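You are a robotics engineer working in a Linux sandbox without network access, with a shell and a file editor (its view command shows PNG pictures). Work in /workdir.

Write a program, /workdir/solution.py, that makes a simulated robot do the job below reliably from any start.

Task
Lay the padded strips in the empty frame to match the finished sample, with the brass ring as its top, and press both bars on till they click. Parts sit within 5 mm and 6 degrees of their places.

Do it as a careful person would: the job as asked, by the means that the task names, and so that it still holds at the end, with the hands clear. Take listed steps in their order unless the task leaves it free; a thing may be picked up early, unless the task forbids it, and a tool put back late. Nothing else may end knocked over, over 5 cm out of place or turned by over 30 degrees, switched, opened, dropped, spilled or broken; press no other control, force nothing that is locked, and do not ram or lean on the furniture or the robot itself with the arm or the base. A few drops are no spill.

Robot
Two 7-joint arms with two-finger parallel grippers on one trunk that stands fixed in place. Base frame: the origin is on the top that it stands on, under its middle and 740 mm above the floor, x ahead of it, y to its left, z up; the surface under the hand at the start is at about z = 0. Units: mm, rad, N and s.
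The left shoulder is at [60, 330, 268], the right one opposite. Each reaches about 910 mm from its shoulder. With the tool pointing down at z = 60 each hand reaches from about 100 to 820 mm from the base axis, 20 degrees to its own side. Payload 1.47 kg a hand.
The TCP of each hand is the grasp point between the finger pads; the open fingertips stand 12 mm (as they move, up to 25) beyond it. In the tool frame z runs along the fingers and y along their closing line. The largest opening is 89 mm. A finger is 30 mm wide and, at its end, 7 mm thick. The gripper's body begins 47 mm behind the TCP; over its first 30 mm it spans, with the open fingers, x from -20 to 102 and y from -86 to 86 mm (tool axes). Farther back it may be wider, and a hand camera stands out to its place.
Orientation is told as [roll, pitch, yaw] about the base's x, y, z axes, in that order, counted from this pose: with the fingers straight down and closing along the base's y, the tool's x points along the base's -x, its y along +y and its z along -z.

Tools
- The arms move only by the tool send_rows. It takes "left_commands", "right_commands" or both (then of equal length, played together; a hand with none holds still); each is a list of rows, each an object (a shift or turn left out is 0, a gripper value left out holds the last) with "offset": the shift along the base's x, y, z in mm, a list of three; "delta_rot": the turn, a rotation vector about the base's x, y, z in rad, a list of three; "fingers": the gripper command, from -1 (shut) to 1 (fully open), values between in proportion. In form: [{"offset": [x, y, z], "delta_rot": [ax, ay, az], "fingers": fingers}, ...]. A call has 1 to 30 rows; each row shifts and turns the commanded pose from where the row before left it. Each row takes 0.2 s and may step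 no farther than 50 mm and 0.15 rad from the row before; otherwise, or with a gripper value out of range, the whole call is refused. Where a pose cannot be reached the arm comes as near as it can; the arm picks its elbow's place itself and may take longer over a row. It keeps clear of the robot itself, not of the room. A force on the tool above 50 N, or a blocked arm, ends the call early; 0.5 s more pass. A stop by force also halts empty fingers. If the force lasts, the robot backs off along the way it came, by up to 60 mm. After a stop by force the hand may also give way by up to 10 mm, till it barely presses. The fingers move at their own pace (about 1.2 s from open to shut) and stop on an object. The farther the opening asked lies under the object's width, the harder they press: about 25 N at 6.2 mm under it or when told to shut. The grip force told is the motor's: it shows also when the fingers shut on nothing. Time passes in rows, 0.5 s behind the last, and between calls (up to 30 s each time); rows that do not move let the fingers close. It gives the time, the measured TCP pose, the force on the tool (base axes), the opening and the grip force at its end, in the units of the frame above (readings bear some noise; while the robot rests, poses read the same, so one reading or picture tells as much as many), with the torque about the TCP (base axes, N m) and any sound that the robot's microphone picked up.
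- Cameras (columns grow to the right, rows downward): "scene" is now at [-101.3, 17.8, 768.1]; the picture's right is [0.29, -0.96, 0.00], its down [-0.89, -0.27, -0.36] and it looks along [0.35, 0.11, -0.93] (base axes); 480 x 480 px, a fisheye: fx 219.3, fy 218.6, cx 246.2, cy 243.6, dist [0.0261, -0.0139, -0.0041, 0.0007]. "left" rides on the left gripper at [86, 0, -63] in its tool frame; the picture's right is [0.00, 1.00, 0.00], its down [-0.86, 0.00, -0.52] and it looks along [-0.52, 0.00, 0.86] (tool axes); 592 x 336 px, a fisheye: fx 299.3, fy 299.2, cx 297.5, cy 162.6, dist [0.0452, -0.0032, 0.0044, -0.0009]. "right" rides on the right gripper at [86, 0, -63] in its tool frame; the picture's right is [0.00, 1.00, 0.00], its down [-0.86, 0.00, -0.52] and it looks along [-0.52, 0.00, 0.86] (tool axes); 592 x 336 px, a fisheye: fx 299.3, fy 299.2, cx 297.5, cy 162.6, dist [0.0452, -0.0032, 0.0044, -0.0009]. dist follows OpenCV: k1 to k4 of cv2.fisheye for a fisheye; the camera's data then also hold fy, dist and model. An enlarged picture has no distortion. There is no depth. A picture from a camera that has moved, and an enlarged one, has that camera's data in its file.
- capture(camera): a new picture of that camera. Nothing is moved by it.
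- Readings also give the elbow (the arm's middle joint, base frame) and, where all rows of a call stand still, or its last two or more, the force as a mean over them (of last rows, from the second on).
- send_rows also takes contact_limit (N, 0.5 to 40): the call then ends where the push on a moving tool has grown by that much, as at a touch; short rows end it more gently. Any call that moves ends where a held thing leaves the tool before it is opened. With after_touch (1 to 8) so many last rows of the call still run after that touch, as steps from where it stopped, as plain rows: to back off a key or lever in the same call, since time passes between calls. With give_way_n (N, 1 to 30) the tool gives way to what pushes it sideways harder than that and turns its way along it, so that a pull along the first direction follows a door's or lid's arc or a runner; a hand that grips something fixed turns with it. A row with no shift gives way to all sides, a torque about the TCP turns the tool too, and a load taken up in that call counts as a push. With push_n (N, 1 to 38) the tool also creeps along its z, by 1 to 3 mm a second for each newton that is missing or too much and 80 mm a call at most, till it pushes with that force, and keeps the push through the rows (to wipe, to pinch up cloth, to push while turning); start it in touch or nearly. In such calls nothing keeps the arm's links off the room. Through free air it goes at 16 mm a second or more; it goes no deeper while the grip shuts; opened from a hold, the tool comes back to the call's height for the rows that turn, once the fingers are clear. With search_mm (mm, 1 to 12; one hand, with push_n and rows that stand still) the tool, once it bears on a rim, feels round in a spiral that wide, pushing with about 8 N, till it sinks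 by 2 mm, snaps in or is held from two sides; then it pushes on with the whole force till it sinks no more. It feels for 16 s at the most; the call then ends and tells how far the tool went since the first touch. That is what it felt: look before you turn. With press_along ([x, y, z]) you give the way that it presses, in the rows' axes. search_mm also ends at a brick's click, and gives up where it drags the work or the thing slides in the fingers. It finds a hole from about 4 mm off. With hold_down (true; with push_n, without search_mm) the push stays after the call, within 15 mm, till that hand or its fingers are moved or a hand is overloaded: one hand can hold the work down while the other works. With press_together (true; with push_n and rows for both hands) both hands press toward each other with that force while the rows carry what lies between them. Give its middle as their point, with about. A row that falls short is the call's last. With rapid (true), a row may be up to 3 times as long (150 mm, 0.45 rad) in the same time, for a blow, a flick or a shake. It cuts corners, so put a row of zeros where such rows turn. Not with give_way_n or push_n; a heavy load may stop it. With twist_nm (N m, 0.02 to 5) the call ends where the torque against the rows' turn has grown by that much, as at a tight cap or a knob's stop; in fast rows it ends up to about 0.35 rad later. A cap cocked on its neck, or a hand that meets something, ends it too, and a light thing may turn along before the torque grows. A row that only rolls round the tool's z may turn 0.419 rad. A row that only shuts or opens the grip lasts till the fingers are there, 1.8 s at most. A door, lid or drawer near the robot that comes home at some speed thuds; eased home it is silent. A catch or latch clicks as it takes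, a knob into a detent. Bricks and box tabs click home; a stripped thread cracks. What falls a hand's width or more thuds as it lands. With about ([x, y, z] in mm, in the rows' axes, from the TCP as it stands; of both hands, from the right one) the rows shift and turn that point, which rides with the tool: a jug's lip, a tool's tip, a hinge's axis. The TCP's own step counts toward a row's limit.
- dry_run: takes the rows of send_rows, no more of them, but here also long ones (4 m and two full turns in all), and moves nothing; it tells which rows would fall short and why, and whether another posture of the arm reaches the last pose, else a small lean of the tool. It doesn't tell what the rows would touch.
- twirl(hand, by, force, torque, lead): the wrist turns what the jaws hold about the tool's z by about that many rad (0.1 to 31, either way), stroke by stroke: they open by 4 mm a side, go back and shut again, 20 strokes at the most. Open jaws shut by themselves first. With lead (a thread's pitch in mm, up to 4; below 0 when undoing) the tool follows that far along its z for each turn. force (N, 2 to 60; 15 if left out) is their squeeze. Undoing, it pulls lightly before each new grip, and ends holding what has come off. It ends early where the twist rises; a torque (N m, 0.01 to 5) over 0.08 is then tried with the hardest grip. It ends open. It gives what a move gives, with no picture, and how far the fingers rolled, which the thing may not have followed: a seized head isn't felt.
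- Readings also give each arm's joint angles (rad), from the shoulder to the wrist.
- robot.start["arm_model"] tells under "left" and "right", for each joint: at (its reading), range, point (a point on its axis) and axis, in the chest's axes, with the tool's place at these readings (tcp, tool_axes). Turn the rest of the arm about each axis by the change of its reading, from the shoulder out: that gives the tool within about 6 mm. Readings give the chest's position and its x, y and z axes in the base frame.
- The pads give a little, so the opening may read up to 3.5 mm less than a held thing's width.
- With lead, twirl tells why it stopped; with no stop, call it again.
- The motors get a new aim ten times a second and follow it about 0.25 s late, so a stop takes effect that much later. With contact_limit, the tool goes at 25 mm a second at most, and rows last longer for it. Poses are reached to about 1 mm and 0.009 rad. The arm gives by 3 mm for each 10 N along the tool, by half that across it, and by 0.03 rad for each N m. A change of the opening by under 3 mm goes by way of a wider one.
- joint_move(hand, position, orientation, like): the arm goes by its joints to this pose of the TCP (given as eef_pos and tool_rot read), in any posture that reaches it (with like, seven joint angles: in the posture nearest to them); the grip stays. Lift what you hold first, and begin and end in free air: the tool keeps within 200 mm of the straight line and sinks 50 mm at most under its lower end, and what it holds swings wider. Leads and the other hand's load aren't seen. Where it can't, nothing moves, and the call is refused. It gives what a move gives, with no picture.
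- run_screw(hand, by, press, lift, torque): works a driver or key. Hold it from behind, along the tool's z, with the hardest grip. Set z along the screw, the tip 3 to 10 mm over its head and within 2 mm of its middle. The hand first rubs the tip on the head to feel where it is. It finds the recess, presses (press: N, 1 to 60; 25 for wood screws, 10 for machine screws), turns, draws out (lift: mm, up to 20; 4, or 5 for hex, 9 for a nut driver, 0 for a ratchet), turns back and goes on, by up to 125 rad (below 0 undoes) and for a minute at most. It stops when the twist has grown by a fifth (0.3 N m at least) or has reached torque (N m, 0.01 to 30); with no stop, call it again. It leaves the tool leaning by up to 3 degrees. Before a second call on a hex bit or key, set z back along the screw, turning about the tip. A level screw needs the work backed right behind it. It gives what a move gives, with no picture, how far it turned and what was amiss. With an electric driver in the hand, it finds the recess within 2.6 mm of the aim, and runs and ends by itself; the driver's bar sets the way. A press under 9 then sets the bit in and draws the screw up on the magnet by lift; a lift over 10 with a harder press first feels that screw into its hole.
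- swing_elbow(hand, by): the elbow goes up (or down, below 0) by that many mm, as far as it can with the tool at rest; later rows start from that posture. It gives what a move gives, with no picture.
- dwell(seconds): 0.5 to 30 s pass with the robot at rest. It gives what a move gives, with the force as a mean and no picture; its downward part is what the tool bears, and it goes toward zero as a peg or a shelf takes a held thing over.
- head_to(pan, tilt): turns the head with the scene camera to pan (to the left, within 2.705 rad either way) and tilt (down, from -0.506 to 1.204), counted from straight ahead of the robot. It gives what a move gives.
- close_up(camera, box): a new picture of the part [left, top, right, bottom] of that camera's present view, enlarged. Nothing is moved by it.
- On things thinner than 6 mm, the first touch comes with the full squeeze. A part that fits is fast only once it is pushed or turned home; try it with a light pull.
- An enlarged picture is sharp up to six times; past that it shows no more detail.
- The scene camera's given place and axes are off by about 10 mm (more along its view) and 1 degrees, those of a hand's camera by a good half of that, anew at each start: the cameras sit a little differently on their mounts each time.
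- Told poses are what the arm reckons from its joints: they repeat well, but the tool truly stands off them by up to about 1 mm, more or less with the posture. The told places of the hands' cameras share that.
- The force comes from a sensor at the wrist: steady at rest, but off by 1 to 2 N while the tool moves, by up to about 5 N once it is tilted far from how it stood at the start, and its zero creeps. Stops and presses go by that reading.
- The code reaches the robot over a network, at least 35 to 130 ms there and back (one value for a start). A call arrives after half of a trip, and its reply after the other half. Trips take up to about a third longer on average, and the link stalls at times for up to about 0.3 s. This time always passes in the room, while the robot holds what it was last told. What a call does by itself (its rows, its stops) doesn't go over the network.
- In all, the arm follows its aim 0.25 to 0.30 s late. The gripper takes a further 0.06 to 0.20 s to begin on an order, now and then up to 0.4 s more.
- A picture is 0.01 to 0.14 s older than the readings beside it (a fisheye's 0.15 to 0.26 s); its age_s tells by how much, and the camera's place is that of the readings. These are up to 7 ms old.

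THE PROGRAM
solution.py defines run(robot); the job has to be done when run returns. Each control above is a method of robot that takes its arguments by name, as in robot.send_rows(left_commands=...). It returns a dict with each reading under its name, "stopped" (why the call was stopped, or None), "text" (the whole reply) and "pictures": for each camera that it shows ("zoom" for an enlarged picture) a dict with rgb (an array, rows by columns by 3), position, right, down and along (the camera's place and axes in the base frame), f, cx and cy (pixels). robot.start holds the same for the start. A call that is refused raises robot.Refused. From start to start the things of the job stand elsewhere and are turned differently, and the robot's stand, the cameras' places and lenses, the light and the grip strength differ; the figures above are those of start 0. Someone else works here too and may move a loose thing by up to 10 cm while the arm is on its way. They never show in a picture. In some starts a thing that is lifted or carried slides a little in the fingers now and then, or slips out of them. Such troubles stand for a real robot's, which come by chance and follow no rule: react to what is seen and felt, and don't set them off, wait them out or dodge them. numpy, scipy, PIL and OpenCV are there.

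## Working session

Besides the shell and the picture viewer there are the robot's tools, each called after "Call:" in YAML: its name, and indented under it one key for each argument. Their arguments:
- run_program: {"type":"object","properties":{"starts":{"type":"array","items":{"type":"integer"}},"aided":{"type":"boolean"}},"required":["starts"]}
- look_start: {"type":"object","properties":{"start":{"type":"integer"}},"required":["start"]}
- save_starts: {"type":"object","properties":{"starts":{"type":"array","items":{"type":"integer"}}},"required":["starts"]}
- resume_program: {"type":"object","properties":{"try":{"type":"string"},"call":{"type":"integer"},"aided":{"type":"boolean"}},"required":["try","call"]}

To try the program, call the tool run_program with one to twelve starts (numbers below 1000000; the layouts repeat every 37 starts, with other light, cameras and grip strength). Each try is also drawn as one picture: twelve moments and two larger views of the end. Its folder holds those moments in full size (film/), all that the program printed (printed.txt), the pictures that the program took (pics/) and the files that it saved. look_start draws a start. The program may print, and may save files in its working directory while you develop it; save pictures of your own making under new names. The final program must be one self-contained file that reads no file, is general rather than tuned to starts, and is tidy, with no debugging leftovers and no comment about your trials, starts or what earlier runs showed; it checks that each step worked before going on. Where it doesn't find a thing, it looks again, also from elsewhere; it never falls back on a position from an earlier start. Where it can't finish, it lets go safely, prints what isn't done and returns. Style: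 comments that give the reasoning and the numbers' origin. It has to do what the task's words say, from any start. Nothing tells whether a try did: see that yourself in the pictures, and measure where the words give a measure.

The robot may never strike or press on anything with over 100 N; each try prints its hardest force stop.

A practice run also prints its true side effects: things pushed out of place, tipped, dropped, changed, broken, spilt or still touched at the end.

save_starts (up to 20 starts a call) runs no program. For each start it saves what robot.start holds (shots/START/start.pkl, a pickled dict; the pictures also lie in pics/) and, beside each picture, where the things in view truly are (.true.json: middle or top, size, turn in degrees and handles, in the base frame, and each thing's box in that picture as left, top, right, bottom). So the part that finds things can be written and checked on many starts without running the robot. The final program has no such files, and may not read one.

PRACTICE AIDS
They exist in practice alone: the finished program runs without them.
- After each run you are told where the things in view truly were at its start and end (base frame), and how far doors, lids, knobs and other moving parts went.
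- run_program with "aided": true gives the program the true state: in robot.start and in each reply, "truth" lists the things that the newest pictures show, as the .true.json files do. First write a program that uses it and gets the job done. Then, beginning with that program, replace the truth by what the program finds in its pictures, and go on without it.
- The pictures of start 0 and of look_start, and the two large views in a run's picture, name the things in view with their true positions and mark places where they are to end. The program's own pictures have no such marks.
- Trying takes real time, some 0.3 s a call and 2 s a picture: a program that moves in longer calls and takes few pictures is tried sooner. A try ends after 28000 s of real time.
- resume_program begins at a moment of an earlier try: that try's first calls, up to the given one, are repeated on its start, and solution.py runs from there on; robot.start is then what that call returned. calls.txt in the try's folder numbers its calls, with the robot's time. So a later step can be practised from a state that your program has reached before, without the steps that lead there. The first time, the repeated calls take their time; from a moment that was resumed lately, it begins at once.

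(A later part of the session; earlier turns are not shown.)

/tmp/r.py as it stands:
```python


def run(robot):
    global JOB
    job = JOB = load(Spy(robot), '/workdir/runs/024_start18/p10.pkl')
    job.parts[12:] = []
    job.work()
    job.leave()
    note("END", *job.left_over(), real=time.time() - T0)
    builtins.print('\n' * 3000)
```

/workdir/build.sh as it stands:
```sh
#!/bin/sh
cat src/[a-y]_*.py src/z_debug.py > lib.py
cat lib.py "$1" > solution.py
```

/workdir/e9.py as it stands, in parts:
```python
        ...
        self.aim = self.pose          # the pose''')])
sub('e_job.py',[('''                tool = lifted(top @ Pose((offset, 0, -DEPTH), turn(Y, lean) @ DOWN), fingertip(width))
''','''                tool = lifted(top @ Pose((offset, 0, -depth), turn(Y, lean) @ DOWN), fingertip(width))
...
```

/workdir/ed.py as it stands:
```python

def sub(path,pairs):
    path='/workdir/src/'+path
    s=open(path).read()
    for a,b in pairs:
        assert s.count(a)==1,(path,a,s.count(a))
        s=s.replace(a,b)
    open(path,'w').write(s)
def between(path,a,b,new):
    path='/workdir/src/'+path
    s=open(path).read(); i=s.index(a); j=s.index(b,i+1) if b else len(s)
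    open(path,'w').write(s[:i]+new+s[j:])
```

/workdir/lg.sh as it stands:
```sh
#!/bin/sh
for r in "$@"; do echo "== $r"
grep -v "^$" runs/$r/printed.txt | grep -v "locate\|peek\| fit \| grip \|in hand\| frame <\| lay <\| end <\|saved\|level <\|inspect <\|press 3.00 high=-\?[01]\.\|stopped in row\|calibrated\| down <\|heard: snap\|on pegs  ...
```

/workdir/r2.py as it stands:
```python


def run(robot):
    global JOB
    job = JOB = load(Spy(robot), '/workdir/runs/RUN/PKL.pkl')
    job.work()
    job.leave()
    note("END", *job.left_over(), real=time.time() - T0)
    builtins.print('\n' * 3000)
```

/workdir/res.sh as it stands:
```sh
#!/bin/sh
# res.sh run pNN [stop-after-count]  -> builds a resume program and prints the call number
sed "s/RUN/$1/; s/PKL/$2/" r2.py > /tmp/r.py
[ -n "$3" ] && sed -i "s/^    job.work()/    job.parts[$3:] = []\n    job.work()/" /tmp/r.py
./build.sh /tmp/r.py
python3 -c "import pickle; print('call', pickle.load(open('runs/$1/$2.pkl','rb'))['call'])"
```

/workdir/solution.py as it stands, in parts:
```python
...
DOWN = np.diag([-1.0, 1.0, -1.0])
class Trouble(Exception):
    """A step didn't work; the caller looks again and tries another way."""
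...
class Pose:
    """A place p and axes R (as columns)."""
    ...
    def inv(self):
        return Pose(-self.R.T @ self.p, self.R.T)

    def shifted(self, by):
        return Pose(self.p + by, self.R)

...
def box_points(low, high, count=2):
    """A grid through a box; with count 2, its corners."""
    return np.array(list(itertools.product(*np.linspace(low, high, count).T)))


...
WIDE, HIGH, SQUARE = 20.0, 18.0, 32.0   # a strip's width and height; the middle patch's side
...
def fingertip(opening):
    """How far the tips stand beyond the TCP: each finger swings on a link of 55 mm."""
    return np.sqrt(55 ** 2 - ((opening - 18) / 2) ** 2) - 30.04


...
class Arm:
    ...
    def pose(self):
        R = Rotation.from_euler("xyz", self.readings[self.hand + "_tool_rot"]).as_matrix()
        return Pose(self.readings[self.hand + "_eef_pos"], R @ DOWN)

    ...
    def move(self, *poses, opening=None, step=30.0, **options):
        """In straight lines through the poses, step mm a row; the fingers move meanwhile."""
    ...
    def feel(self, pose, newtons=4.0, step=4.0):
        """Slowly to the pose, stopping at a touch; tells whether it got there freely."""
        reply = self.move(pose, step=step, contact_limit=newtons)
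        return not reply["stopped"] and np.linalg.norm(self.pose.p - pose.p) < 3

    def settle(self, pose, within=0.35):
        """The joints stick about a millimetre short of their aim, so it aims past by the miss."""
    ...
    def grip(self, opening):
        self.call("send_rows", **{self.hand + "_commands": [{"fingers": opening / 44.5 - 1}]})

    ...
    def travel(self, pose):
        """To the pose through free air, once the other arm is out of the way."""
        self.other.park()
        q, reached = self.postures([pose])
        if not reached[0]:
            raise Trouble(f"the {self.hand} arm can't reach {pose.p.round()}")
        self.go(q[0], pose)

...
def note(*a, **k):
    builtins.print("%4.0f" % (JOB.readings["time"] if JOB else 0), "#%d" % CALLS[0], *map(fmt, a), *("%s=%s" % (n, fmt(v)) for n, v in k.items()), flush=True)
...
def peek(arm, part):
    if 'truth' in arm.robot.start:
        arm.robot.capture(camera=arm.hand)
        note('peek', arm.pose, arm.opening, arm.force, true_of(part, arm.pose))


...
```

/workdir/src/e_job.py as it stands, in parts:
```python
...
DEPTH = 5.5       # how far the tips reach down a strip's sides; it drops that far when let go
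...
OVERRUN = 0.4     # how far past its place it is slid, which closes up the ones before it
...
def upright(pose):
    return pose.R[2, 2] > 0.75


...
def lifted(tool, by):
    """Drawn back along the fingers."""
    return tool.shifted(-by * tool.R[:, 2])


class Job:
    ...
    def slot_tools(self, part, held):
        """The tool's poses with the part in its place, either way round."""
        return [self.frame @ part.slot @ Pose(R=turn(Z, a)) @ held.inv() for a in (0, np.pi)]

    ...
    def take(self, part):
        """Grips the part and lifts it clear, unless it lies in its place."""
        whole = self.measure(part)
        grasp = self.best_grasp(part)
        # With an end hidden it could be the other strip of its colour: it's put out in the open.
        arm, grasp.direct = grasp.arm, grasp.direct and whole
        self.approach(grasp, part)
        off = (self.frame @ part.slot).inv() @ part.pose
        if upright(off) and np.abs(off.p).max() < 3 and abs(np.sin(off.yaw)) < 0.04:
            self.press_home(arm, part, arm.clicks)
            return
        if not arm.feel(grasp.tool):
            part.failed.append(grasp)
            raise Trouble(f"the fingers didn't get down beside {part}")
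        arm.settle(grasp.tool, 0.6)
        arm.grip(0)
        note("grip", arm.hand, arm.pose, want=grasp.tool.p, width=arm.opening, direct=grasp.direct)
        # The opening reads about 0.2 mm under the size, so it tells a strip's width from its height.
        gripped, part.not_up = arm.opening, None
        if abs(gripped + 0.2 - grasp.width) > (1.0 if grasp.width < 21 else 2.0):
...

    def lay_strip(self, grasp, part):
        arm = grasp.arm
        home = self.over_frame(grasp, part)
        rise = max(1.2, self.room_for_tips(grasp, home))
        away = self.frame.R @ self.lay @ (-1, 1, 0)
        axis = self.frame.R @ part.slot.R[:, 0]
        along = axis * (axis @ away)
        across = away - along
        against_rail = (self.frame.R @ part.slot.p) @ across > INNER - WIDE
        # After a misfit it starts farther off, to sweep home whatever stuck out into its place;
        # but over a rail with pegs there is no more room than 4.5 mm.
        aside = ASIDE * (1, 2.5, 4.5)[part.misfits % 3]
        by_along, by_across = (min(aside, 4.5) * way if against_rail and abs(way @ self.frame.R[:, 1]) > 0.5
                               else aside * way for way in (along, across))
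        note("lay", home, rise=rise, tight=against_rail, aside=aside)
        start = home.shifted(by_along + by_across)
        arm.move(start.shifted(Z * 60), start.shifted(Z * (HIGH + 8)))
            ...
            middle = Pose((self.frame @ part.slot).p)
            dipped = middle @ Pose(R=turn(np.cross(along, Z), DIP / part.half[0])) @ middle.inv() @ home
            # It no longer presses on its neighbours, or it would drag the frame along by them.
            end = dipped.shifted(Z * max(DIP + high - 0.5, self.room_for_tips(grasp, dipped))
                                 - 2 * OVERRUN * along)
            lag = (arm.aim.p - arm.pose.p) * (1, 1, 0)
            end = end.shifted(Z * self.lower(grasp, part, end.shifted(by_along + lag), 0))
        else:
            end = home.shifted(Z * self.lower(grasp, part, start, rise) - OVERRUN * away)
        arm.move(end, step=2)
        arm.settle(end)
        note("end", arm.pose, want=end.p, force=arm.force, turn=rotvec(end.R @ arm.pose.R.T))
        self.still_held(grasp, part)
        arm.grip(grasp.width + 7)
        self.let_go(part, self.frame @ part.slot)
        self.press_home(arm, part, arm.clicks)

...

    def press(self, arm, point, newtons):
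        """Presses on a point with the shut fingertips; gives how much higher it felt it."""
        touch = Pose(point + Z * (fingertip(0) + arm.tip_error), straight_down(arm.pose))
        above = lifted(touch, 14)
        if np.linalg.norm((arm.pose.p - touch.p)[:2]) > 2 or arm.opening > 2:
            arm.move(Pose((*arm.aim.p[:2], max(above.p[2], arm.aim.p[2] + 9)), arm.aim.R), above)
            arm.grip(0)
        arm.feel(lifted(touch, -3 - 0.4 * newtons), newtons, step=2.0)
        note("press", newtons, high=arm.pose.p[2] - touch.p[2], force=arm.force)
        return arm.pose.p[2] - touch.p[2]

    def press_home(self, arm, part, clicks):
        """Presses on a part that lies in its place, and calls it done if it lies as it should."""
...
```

```bash
cd /workdir && grep -v "^$" runs/026_start18/printed.txt | cut -c1-200 | head -40; ./res.sh 024_start27 p16
```

```text
 606 #444 TROUBLE no hand can get at the orange piece of 92 mm
 610 #447 locate the orange piece of 92 mm <568.1 -109.9 11.8|1.692 -0.145 0.154> length=93.23 o=0.42 e=[-1 0] f=0.75
 610 #447 locate the orange piece of 92 mm <588.2 -108.8 12.6|0.017 0.008 0.208> length=92.76 o=0.98 e=[-1 1] f=0.96
 610 #447 locate the orange piece of 92 mm <544.1 -118.2 14.6|-1.540 -0.046 0.196> length=95.03 o=0.34 e=[0.5 0.1] f=0.58
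 610 #447 TROUBLE no hand can get at the orange piece of 92 mm
 610 #447 drag left <555.0 -115.8 46.3|0.000 0.000 1.571> way=[-52 -30 0] cost=-3.65
 628 #454 peek <555.5 -116.5 42.5|0.004 -0.003 1.571> 0.00 [0.3 0.1 0] [588.0, -108.0, 9.0],-168.0,0
 633 #456 peek <503.0 -146.2 31.5|0.002 -0.002 1.571> 0.00 [0.3 -0.2 -0.6] [575.0, -118.0, 9.0],-167.0,0
 638 #460 locate the orange piece of 92 mm <573.5 -118.2 10.4|-0.019 0.040 0.225> length=92.14 o=0.95 e=[1 1] f=0.99
 638 #460 TROUBLE no hand can get at the orange piece of 92 mm
 638 #460 drag left <540.4 -125.7 45.2|0.000 0.000 0.000> way=[-52 -30 0] cost=-0.46
 647 #464 peek <540.3 -125.9 42.6|-0.004 -0.002 -0.002> 0.00 [0.2 0.2 -0.1] [575.0, -118.0, 9.0],-167.0,0
 653 #466 peek <489.0 -156.8 44.5|-0.003 -0.007 -0.002> 0.00 [0 2.4 8.4] [540.0, -143.0, 26.0],-169.0,24
 657 #470 locate the orange piece of 92 mm <510.9 -146.8 13.1|-1.574 0.259 0.101> length=93.48 o=0.35 e=[-1 0] f=0.46
 657 #470 locate the orange piece of 92 mm <544.3 -139.9 10.4|-0.015 -0.032 0.232> length=89.70 o=0.97 e=[1 1] f=0.94
 662 #474 fit the orange piece of 92 mm <545.4 -139.9 9.0|-0.000 -0.000 0.216> o=0.90 e=[1 1] f=0.97 truth=[545.0, -140.0, 9.0],-167.0,0
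 670 #479 grip left <500.4 -150.3 33.4|-0.003 -0.607 0.218> want=[500.3 -149.9 33.2] width=19.60 direct=False
 671 #480 set down <470.0 240.0 9.0|0.000 0.000 2.356> <502.5 207.5 33.7|0.000 -0.600 2.356> way=0
 680 #484 down <502.8 206.7 34.3|0.004 -0.600 2.355> want=[502.5 207.5 33.7] force=[-0.1 -0.5 0.3]
 681 #486 peek <502.7 206.7 34.2|0.004 -0.600 2.355> 24.40 [0 -0.3 -0.5] [470.0, 239.0, 9.0],-45.0,0
 683 #488 peek <507.7 202.3 44.2|0.004 -0.600 2.355> 24.40 [0.2 -0.5 -0.8] [470.0, 239.0, 9.0],-45.0,0
 696 #495 locate the orange piece of 92 mm <469.1 237.2 12.1|-0.003 0.013 2.340> length=90.17 o=0.95 e=[1 1] f=0.92
 699 #499 fit the orange piece of 92 mm <468.8 240.1 9.0|-0.000 0.000 2.349> o=0.85 e=[1 1] f=0.98 truth=[470.0, 239.0, 9.0],-45.0,0
 705 #502 grip right <468.7 240.2 37.9|0.003 0.004 2.353> want=[468.8 240.1 37.6] width=19.60 direct=True
 711 #506 in hand <-0.0 -0.0 28.9|0.000 0.000 -0.000> <-0.9 0.1 28.4|-0.000 -0.009 0.007> sure=0.93
 711 #506 frame <344.3 -266.2 0.0|0.000 0.000 -1.533>
 711 #506 lay <333.2 -220.5 43.4|-0.000 0.009 -3.097> rise=6.84 tight=False aside=3.50
 716 #509 end <332.7 -220.7 50.5|0.002 0.005 -3.100> want=[332.9 -220.9 50.3] force=[0.1 -0.9 0] turn=[0.002 -0.004 0.003]
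 721 #513 press 3.00 high=0.10 force=[0 -1 1]
 723 #514 saved 18 real=840.76
 727 #516 END real=845.64
call 566
```

Call:
resume_program:
  try: "024_start27"
  call: 566
  aided: true

```text
start 27: the program ran to its end; ended at 900 s after 102 calls; force stops 0; side effects: none; picture: runs/027_start27/film.png
truly, at the start (base frame, mm): patchwork frame middle [378.0, -277.0, 11.0], turned -94.0 degrees; long padded strip middle [245.0, 52.0, 17.0], turned -90.0 degrees; short padded strip middle [124.0, 67.0, 9.0], turned -55.0 degrees; short padded strip middle [293.0, 82.0, 17.0], turned -90.0 degrees; short padded strip middle [592.0, -116.0, 9.0], turned -165.0 degrees; long padded strip middle [349.0, 157.0, 17.0], turned 88.0 degrees; short padded strip middle [181.0, -314.0, 9.0], turned 11.0 degrees; short padded strip middle [389.0, 82.0, 17.0], turned -90.0 degrees; long padded strip middle [460.0, 114.0, 17.0], turned -85.0 degrees; short padded strip middle [97.0, -129.0, 9.0], turned 23.0 degrees; padded square middle [465.0, -76.0, 17.0], turned 1.0 degrees; short padded strip middle [175.0, -559.0, 14.0], turned 163.0 degrees; long padded strip middle [268.0, -688.0, 17.0], turned 57.0 degrees; long padded strip middle [293.0, -508.0, 17.0], turned -90.0 degrees; short padded strip middle [150.0, -661.0, 9.0], turned -91.0 degrees; long padded strip middle [424.0, -574.0, 17.0], turned 89.0 degrees
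truly, at the end (base frame, mm): patchwork frame middle [378.0, -278.0, 11.0], turned -94.0 degrees; long padded strip middle [448.0, -282.0, 15.0], turned -94.0 degrees; short padded strip middle [357.0, -343.0, 15.0], turned 176.0 degrees; short padded strip middle [355.0, -231.0, 15.0], turned 176.0 degrees; long padded strip middle [276.0, -281.0, 15.0], turned 86.0 degrees; short padded strip middle [353.0, -251.0, 15.0], turned -4.0 degrees; short padded strip middle [356.0, -211.0, 15.0], turned 176.0 degrees; long padded strip middle [315.0, -285.0, 15.0], turned -94.0 degrees; short padded strip middle [356.0, -363.0, 15.0], turned -4.0 degrees; padded square middle [362.0, -278.0, 15.0], turned -94.0 degrees; short padded strip middle [358.0, -190.0, 15.0], turned 176.0 degrees; long padded strip middle [335.0, -286.0, 15.0], turned 86.0 degrees; long padded strip middle [428.0, -282.0, 15.0], turned -94.0 degrees; short padded strip middle [359.0, -323.0, 15.0], turned -4.0 degrees; long padded strip middle [295.0, -282.0, 15.0], turned -94.0 degrees; long padded strip middle [408.0, -281.0, 15.0], turned -94.0 degrees
```

```bash
cd /workdir && ./lg.sh 027_start27; grep -v "^$" runs/027_start27/printed.txt | tail -3
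```

```text
== 027_start27
 858 #639 refused <259.6 125.3 1100.1|-0.939 -0.422 -2.665> <396.9 -72.0 360.0|0.000 0.000 1.355> q=[7.1 -0.9 0.6 5.8 0.4 5.1 -10.8] to=[8.7 1.7 0 14.
 900 #668 END real=1104.74
 894 #665 press 10.00 high=0.60 force=[-0.3 1 0.9]
 895 #666 saved 18 real=1100.65
 900 #668 END real=1104.74
```

```bash
cd /workdir && nproc && python3 - <<'E'
from ed import *
sub('e_job.py',[("""        off = (self.frame @ part.slot).inv() @ part.pose
        if upright(off) and np.abs(off.p).max() < 3 and abs(np.sin(off.yaw)) < 0.04:
            self.press_home(arm, part, arm.clicks)
            return
""","""        if self.nearly_home(part):
            if not part.is_bar:
                self.push_home(arm, part)
            self.press_home(arm, part, arm.clicks)
            return
"""),
('''        """Grips the part and lifts it clear, unless it lies in its place."""''','''        """Grips the part and lifts it clear, unless it lies close enough to its place to be pushed."""'''),
("""        away = self.frame.R @ self.lay @ (-1, 1, 0)
        axis = self.frame.R @ part.slot.R[:, 0]
        along = axis * (axis @ away)
        across = away - along
""","""        along, across = self.free_sides(part)
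"""),
("""OVERRUN * away)""","""OVERRUN * (along + across))"""),
("""    def lay_strip(self, grasp, part):
""",'''    def free_sides(self, part):
        """The ways along and across a strip's place in which nothing has been laid yet."""
        away, axis = self.frame.R @ self.lay @ (-1, 1, 0), self.frame.R @ part.slot.R[:, 0]
        return axis * (axis @ away), away - axis * (axis @ away)

    def lay_strip(self, grasp, part):
'''),
("""    def press(self, arm, point, newtons):
""",'''    def nearly_home(self, part):
        """Whether the part lies flat in its place, or a strip so near that a finger can't go between."""
        off = (self.frame @ part.slot).inv() @ part.pose
        if not upright(off) or abs(off.p[2]) > 3:
            return False
        if part.is_bar:
            return np.abs(off.p).max() < 3 and abs(np.sin(off.yaw)) < 0.04
        along, across = np.array(self.free_sides(part)) @ (part.pose.p - self.frame(part.slot.p))
        skew = np.sin(2 * off.yaw) / 2 if part.size[0] == part.size[1] else np.sin(off.yaw)
        return -3 < along < part.half[0] and -3 < across < 25 and abs(skew) < 0.35

    def push_home(self, arm, part):
        """Pushes a strip into its place with the shut fingers, from the side and then the end."""
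        along, across = self.free_sides(part)
        tool = max(self.slot_tools(part, Pose(Z * (fingertip(0) + HIGH / 2 - DEPTH), DOWN)),
                   key=lambda t: t.R[:, 1] @ arm.pose.R[:, 1]).shifted(Z * arm.tip_error)
        corners = part.pose(box_points(-part.half, part.half)) - self.frame(part.slot.p)
        # The shut fingertips measure 14 by 30 mm.
        for way, half, finger, abreast in ((across, part.half[1], 7, corners.mean(0) @ along),
                                           (along, part.half[0], 15, 0)):
            out = (corners @ way).max() - half
            if out > 1.5:
                end = tool.shifted(along * abreast + way * (half + finger - OVERRUN))
                start = end.shifted(way * (out + 4))
                note("push", start, out=out)
                arm.travel(lifted(start, 40))
                arm.grip(0)
                if not arm.feel(start, 3.0):
                    raise Trouble(f"the fingers didn't get down beside {part}")
                arm.move(end, step=3)
                arm.settle(end)
                peek(arm, part)
                arm.move(end.shifted(way * 2), lifted(end.shifted(way * 2), 40))

    def press(self, arm, point, newtons):
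''')])
E
cat r1.py; ./build.sh r1.py; python3 -m py_compile solution.py; cat src/c_see.py
```

```text
2


def run(robot):
    global JOB
    job = JOB = Job(Spy(robot))
    job.work()
    job.leave()
    note("END", *job.left_over(), real=time.time() - T0)
    builtins.print('\n' * 3000)

# ---------------------------------------------------------------------------- seeing

# Colours as log(R/G), log(B/G) and log G, less those of the table's wood in the same picture:
# that takes out each camera's cast and exposure. Measured on the parts' upper faces.
CLOTHS = {"red": (0.78, 0.30, -0.77), "orange": (0.61, -0.03, -0.41), "pink": (0.21, 0.36, -0.12),
          "yellow": (-0.02, -0.56, 0.10), "green": (-0.60, -0.13, -0.19),
          "teal": (-0.78, 0.29, -0.24), "blue": (-0.40, 0.71, -0.41),
          "cream": (-0.12, 0.13, 0.23), "white": (-0.19, 0.29, 0.36)}
PALETTE = {**CLOTHS, "brown": (0.08, 0.07, -0.49), "wood": (0, 0, 0), "tray": (-0.22, 0.30, -0.45)}
BACKING = (-0.12, 0.20, 0.0)
# The two pale cloths are hardly told from the backing but by their checks, this many mm apart.
CHECKS = {"white": 5.05, "cream": 6.1}
GREY = np.array(CLOTHS["white"][:2])


def colour_cost(colour, known, shade=0.35):
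    """How unlike a known colour each pixel is, as minus a log likelihood.

    Shade and glare wash a colour out toward grey and change its brightness, but keep its hue,
    so the hue is held to most strictly.
    """
    strength = np.linalg.norm(known[:2] - GREY)
    u = (known[:2] - GREY) / strength if strength > 0.1 else unit(-GREY)
    a, b = colour[..., 0] - known[0], colour[..., 1] - known[1]
    along, across = 0.04 + 0.2 * strength, 0.025 + 0.05 * strength
    return (((a * u[0] + b * u[1]) / along) ** 2 + ((a * u[1] - b * u[0]) / across) ** 2
            + ((colour[..., 2] - known[2]) / shade) ** 2) / 2 + np.log(along * across)


def classify(colour):
    """For each name in the palette, how likely each pixel is to show that colour."""
    cost = np.stack([colour_cost(colour, known) for known in PALETTE.values()]).astype(np.float32)
    odds = np.exp(cost.min(0) - cost)
    return dict(zip(PALETTE, odds / odds.sum(0)))


def sample(image, uv):
    uv = uv.astype(np.float32)
    grid = uv if uv.ndim == 3 else uv[None]
    out = cv2.remap(image, grid[..., 0], grid[..., 1], cv2.INTER_LINEAR,
                    borderMode=cv2.BORDER_REPLICATE)
    return out if uv.ndim == 3 else out[0]


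class View:
    """A picture with its camera; mount corrects where the camera is told to be."""

    def __init__(self, picture, mount=np.zeros(6)):
        self.rgb = picture["rgb"].astype(np.float32)
        axes = np.stack([picture[k] for k in ("right", "down", "along")], 1)
        self.told = Pose(picture["position"], Rotation.from_matrix(axes).as_matrix())
        self.pose = self.told.nudged(mount)
        self.f = np.array([picture["f"], picture.get("fy", picture["f"])])
        self.centre = np.array([picture["cx"], picture["cy"]])
        self.dist = picture.get("dist")
        self.clear = np.ones(self.rgb.shape[:2], np.float32)
        self.clear[[0, 1, -2, -1]] = self.clear[:, [0, 1, -2, -1]] = 0
        # The added 6 keeps the grain of dark pixels from swamping their ratios.
        log = np.log(cv2.GaussianBlur(self.rgb, (0, 0), 0.8) + 6)
        colour = np.stack([log[..., 0] - log[..., 1], log[..., 2] - log[..., 1], log[..., 1]], -1)
        self.colour = colour - self.wood(colour[::3, ::3].reshape(-1, 3))

    @staticmethod
    def wood(pixels):
        """The wood is the commonest bright colour whose blue lacks 1.5 times what its red gains."""
        a, b, light = pixels.T
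        near = (b < -0.15) & (b > -0.55) & (np.abs(a + 0.65 * b) < 0.08) & (light > 4.4)
        wood = np.array([0.2, -0.3, 4.9], np.float32)
        for _ in range(3):
            if near.sum() > 100:
                wood = np.median(pixels[near], 0)
            near = (np.hypot(a - wood[0], b - wood[1]) < 0.07) & (light > 4.4)
        return wood

    def project(self, points, pose=None):
        pose = pose or self.pose
        q = (points - pose.p) @ pose.R
        if self.dist is None:
            return self.centre + self.f * q[..., :2] / np.maximum(q[..., 2:], 1)
        r = np.hypot(q[..., 0], q[..., 1]) + 1e-9
        angle = np.arctan2(r, q[..., 2])
        bent = angle * np.polyval([*self.dist[::-1], 1], angle ** 2)
        return self.centre + self.f * q[..., :2] * (bent / r)[..., None]

    def shows(self, uv):
        return sample(self.clear, uv) > 0.9

    def pixels_per_mm(self, point):
        return self.f[0] / np.linalg.norm(point - self.pose.p)

    def block(self, points):
        """Leaves out what a convex body with these points hides."""
        points = points[unit(points - self.pose.p) @ self.pose.R[:, 2] > 0.15]
        if len(points) > 2:
            cv2.fillConvexPoly(self.clear, cv2.convexHull(self.project(points).astype(np.int32)), 0)

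    def block_box(self, pose, low, high):
        self.block(pose(box_points(low, high, 5)))

    def block_balls(self, centres, radii):
        for centre, radius in zip(centres, radii):
            # The balls right at the camera stand for its own mount, which it doesn't see.
            if np.linalg.norm(centre - self.pose.p) > radius + 60:
                self.block(centre + radius * BALL)

    def edges(self, like, uv, normal, reach):
        """Along each normal, the point within reach pixels where like falls from 1 to 0.

        Gives these points and how clear each fall is. The colours say which edge it is; the
        picture's own slope there says where it is, to a part of a pixel.
        """
        t = np.arange(-np.ceil(reach) - 5, np.ceil(reach) + 5.01, 0.5)
        line = uv[:, None] + t[None, :, None] * normal[:, None]
        aside = (normal[:, ::-1] * (1, -1))[:, None]
        total = np.cumsum(np.mean([sample(like, line + k * aside) for k in (-1.5, 0, 1.5)], 0), 1)
        rgb = np.mean([sample(self.rgb, line + k * aside) for k in (-1.5, 0, 1.5)], 0)
        i = np.arange(10, len(t) - 10)
        fall = (total[:, i - 1] - total[:, i - 9] - total[:, i + 8] + total[:, i]) / 8
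        best = (fall * (1 - 0.3 * (t[i] / reach) ** 2)).argmax(1)
        rows = np.arange(len(uv))
        around = rgb[rows[:, None], i[best][:, None] + np.arange(-5, 6)]
        slope = np.linalg.norm(around[:, 2:] - around[:, :-2], axis=-1)
        slope = np.maximum(slope - 0.5 * slope.max(1, keepdims=True), 0) + 1e-6
        found = t[i[best]] + 0.5 * slope @ np.arange(-4, 5) / slope.sum(1)
        return uv + found[:, None] * normal, fall[rows, best]


class Edges:
    """Points on a body's edges, matched with where one view shows those edges."""

    def __init__(self, view, like, pose, points, along, inward, reach):
        uv = view.project(pose(points))
        normal = unit(view.project(pose(points + 0.1 * along)) - uv)[:, ::-1] * (1, -1)
        inside = view.project(pose(points + 0.1 * inward)) - uv
        normal *= -np.sign((inside * normal).sum(1))[:, None]
        shown = view.shows(uv - 3 * normal) & view.shows(uv + 3 * normal)
        self.view, self.tried = view, points[shown]
        found, clear = view.edges(like, uv, normal, reach)
        good = shown & (clear > 0.3)
        self.points, self.found, self.normal = points[good], found[good], normal[good]

    def misses(self, pose, camera=None, stretch=1.0):
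        uv = self.view.project(pose(self.points * (stretch, 1, 1)), camera)
        return ((uv - self.found) * self.normal).sum(1)

    def support(self, pose, camera=None, stretch=1.0):
        """The share of the edges in view that were found about where the body has them."""
        allowed = max(1.5, 0.8 * self.view.pixels_per_mm(pose.p))
        close = np.exp(-(self.misses(pose, camera, stretch) / allowed) ** 2)
        return close.sum() / max(len(self.tried), 6)


def backing_stands_out(part, eye):
    return eye[2] < part.waist and not part.is_bar and part.colour not in CHECKS


def silhouette(part, eye):
    """The edges that bound a part's coloured faces as seen from eye, in its own axes.

    Gives points on them, their directions, directions into the colour, and the whole outline.
    """
    vertices = np.vstack([part.body, part.foot]) if part.is_bar else part.body
    rays = vertices - eye
    w = unit(-eye)
    u = unit(np.cross(w, np.eye(3)[np.abs(w).argmin()]))
    flat = np.stack([rays @ u, rays @ np.cross(w, u)], 1) / np.maximum(rays @ w, 1)[:, None]
    order = cv2.convexHull(flat.astype(np.float32) * 1e3, returnPoints=False).ravel()
    hull, in_body = vertices[order], order < len(part.body)
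    # A line from a bar's cap to its stem only spans the step between them.
    sides = [(a, b, -(a + b)) for a, b, real in
             zip(hull, np.roll(hull, 1, 0), in_body == np.roll(in_body, 1)) if real]
    if backing_stands_out(part, eye):
        # The grey backing is in view: the colour ends at its near edges, not at the pad's far ones.
        sides = [s for s in sides if max(s[0][2], s[1][2]) > part.waist + 3.1]
        x, y, z = part.foot[-1]
        for s in (1, -1):
            if s * eye[0] > x or not sides:
                sides.append((np.array([s * x, -y, z]), np.array([s * x, y, z]), s * X + Z))
            if s * eye[1] > y:
                sides.append((np.array([-x, s * y, z]), np.array([x, s * y, z]), s * Y + Z))
    rows = []
    for a, b, inward in sides:
        # Ends are short but alone tell the place along the part, so they are sampled closer.
        length = np.linalg.norm(b - a)
        count = int(min(length / 2, 6 + length / 8) + 0.4)
        rows += [(a + (b - a) * (k + 0.5) / count, (b - a) / length, unit(inward))
                 for k in range(count)]
    outline = np.concatenate([np.linspace(a, b, 6) for a, b in zip(hull, np.roll(hull, -1, 0))])
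    return (*np.reshape(rows or [(X, Y, Z)], (-1, 3, 3)).transpose(1, 0, 2), outline)


def own_colours(view, part, pose):
    """How much each pixel looks like the inside of the part's outline rather than its surround."""
    eye = pose.inv()(view.pose.p)
    inside = np.zeros(view.clear.shape, np.uint8)
    cv2.fillPoly(inside, [view.project(pose(silhouette(part, eye)[3])).round().astype(np.int32)], 1)
    if backing_stands_out(part, eye):
        backing = box_points(part.foot[0], part.foot[-1], 5)
        cv2.fillConvexPoly(inside, cv2.convexHull(view.project(pose(backing)).astype(np.int32)), 0)
    band = max(5.0, 9 * view.pixels_per_mm(pose.p))
    away = cv2.distanceTransform(1 - inside, cv2.DIST_L2, 3)
    near = away < 2 * band + 8
    bins = np.clip((view.colour[near] + (1.2, 1.2, 2.4)) / (0.04, 0.04, 0.15), 0, (63, 63, 23))
    bins = np.ravel_multi_index(bins.astype(int).T, (64, 64, 24))

    def share(mask):
        count = np.bincount(bins[(mask & (view.clear > 0))[near]], minlength=64 * 64 * 24)
        return gaussian_filter(count.reshape(64, 64, 24) / np.float32(count.sum() + 1), 0.7,
                               truncate=3).ravel()[bins]

    own, other = share(cv2.erode(inside, np.ones((3, 3))) > 0), share((away > 1.5) & (away < band))
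    like = np.zeros(inside.shape, np.float32)
    like[near] = own / (own + other + 2e-5)
    return like


def checked(view, part, pose, side):
    """How surely the padded face (side 1) or the backing (-1) shows the pale cloth's checks."""
    along = np.arange(4 - part.half[0], part.half[0] - 4)
    grid = np.stack(np.broadcast_arrays(along[:, None], np.arange(-4, 5), side * part.half[2]), -1)
    uv = view.project(pose(grid))
    light = sample(view.colour, uv)[..., 2].mean(1)
    light = (light - gaussian_filter(light, 3)) * view.shows(uv).all(1)
    periods = np.arange(3, 12, 0.04)
    waves = np.abs(np.exp(2j * np.pi * along / periods[:, None]) @ light)
    peak = waves[np.abs(periods / CHECKS[part.colour] - 1) < 0.04].max()
    # Checks stand 4 to 10 times over the other periods; the backing's grain stays under 3.
    return np.clip((peak / (np.median(waves) + 1e-6) - 2.5) / 1.5, 0, 1)


def faces_agree(view, part, pose):
    """The share of what the view shows of the part that looks as those faces should."""
    eye = pose.inv()(view.pose.p)
    grid = box_points(3 - part.half, part.half - 3, 5)
    agree = total = 1e-3
    for axis, side in itertools.product(range(3), (1, -1)):
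        points = grid[grid[:, axis] == grid[0, axis]]
        points[:, axis] = side * part.half[axis]
        facing = side * unit(eye - points)[:, axis]
        uv = view.project(pose(points))
        weight = view.shows(uv) * (facing > 0.2) * facing / part.size[axis]
        if not weight.any():
            continue
        # Brightness says little here, as sides lie in shade and the hand casts its own.
        own, backing, wood = (colour_cost(sample(view.colour, uv), known, shade=3.0)
                              for known in (PALETTE[part.colour], BACKING, PALETTE["wood"]))
        if part.is_bar:
            right, weight = own < np.minimum(backing, wood) + 1, weight * (axis == 2)
        elif part.colour in CHECKS:
            right = 1.0 * (np.minimum(own, backing) < wood + 1)
            if axis == 2 and facing.mean() > 0.35:
                right *= 0.75 + 0.25 * side * (2 * checked(view, part, pose, side) - 1)
        elif (axis, side) == (2, -1):
            right = backing < own
        else:
            right = own < np.minimum(backing, wood) + 1
        agree, total = agree + weight @ right, total + weight.sum()
    return agree / total


@dataclass
class Fit:
    pose: Pose
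    length: float = 0.0
    outline: float = 0.0    # the share of its outline that the views bear out
    faces: float = 0.0      # the share of its faces that look right
    ends: tuple = (0, 0)    # for each end, the share that is found; -1 where no view shows it

    @property
    def score(self):
        return self.outline * self.faces


def fit_part(views, part, guess, spread, reaches=(8, 4, 2), stretch=1e-4):
    """Fits the part's outline to the views, looking within each of reaches (mm) in turn.

    spread tells how far it may shift along and turn about its own axes from guess, and
    stretch by what share its length may differ.
    """
    def match(view, pose, reach):
        points, along, inward, _ = silhouette(part, pose.inv()(view.pose.p))
        pixels = max(2.0, reach * view.pixels_per_mm(pose.p))
        return Edges(view, own_colours(view, part, pose), pose, points, along, inward, pixels)

    x = np.zeros(7)
    for reach in reaches:
        matches = [match(view, guess.nudged(x[:6]), reach) for view in views]
        if sum(len(m.points) for m in matches) < 10:
            return Fit(guess)
        x = solve(lambda y: np.concatenate([m.misses(guess.nudged(y[:6]), stretch=1 + y[6])
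                                            for m in matches]), x, (*spread, stretch))
    pose = guess.nudged(x[:6])
    shares = [(m.support(pose, None, 1 + x[6]), faces_agree(m.view, part, pose)) for m in matches]
    # End faces lie in shade, so they are found less exactly; 4 mm still tells parts apart.
    matches, ends = [match(view, pose, 4) for view in views], []
    for side in (1, -1):
        counts = [[(side * points[:, 0] > part.half[0] - 3.2).sum() for points in (m.points, m.tried)]
                  for m in matches]
        ends.append(max([found / tried for found, tried in counts if tried >= 5], default=-1))
    return Fit(pose, part.size[0] * (1 + x[6]), *np.mean(shares, 0), ends)


def levelled(views, part, fit, grounds):
    """The fit held to lying flat at one of these heights, where it nearly says so already.

    An outline tells little about how a part is rolled, and the pads don't quite square it.
    A bar's is the less sure, as its stem can't be told from the shadow under its cap.
    """
    pose = fit.pose
    up = np.abs(pose.R[2]).argmax()
    normal = pose.R[:, up] * np.sign(pose.R[2, up])
    roll, height = (0.32, 6) if part.is_bar else (0.22, 3)
    # With one end on a tray it would rise by the tray's height or more over its length.
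    rise = 0 if up == 0 else abs(pose.R[2, 0]) * part.size[0]
    if normal[2] < np.cos(roll) or rise > 0.55 * TRAY:
        return fit
    R, upward = Rotation.align_vectors([Z], [normal])[0].as_matrix() @ pose.R, np.arange(3) == up
    spread = (*np.where(upward, 0.2, 3), *np.where(upward, 0.05, 0.002))
    best = (0.7 * fit.score, fit)
    for guess in (part.resting(*pose.p[:2], R, ground) for ground in grounds):
        if abs(guess.p[2] - pose.p[2]) < height:
            flat = fit_part(views, part, guess, spread, (2.5, 1.5))
            flat.pose.p[2] = guess.p[2]
            best = max(best, (flat.score, flat), key=lambda b: b[0])
    return best[1]
```

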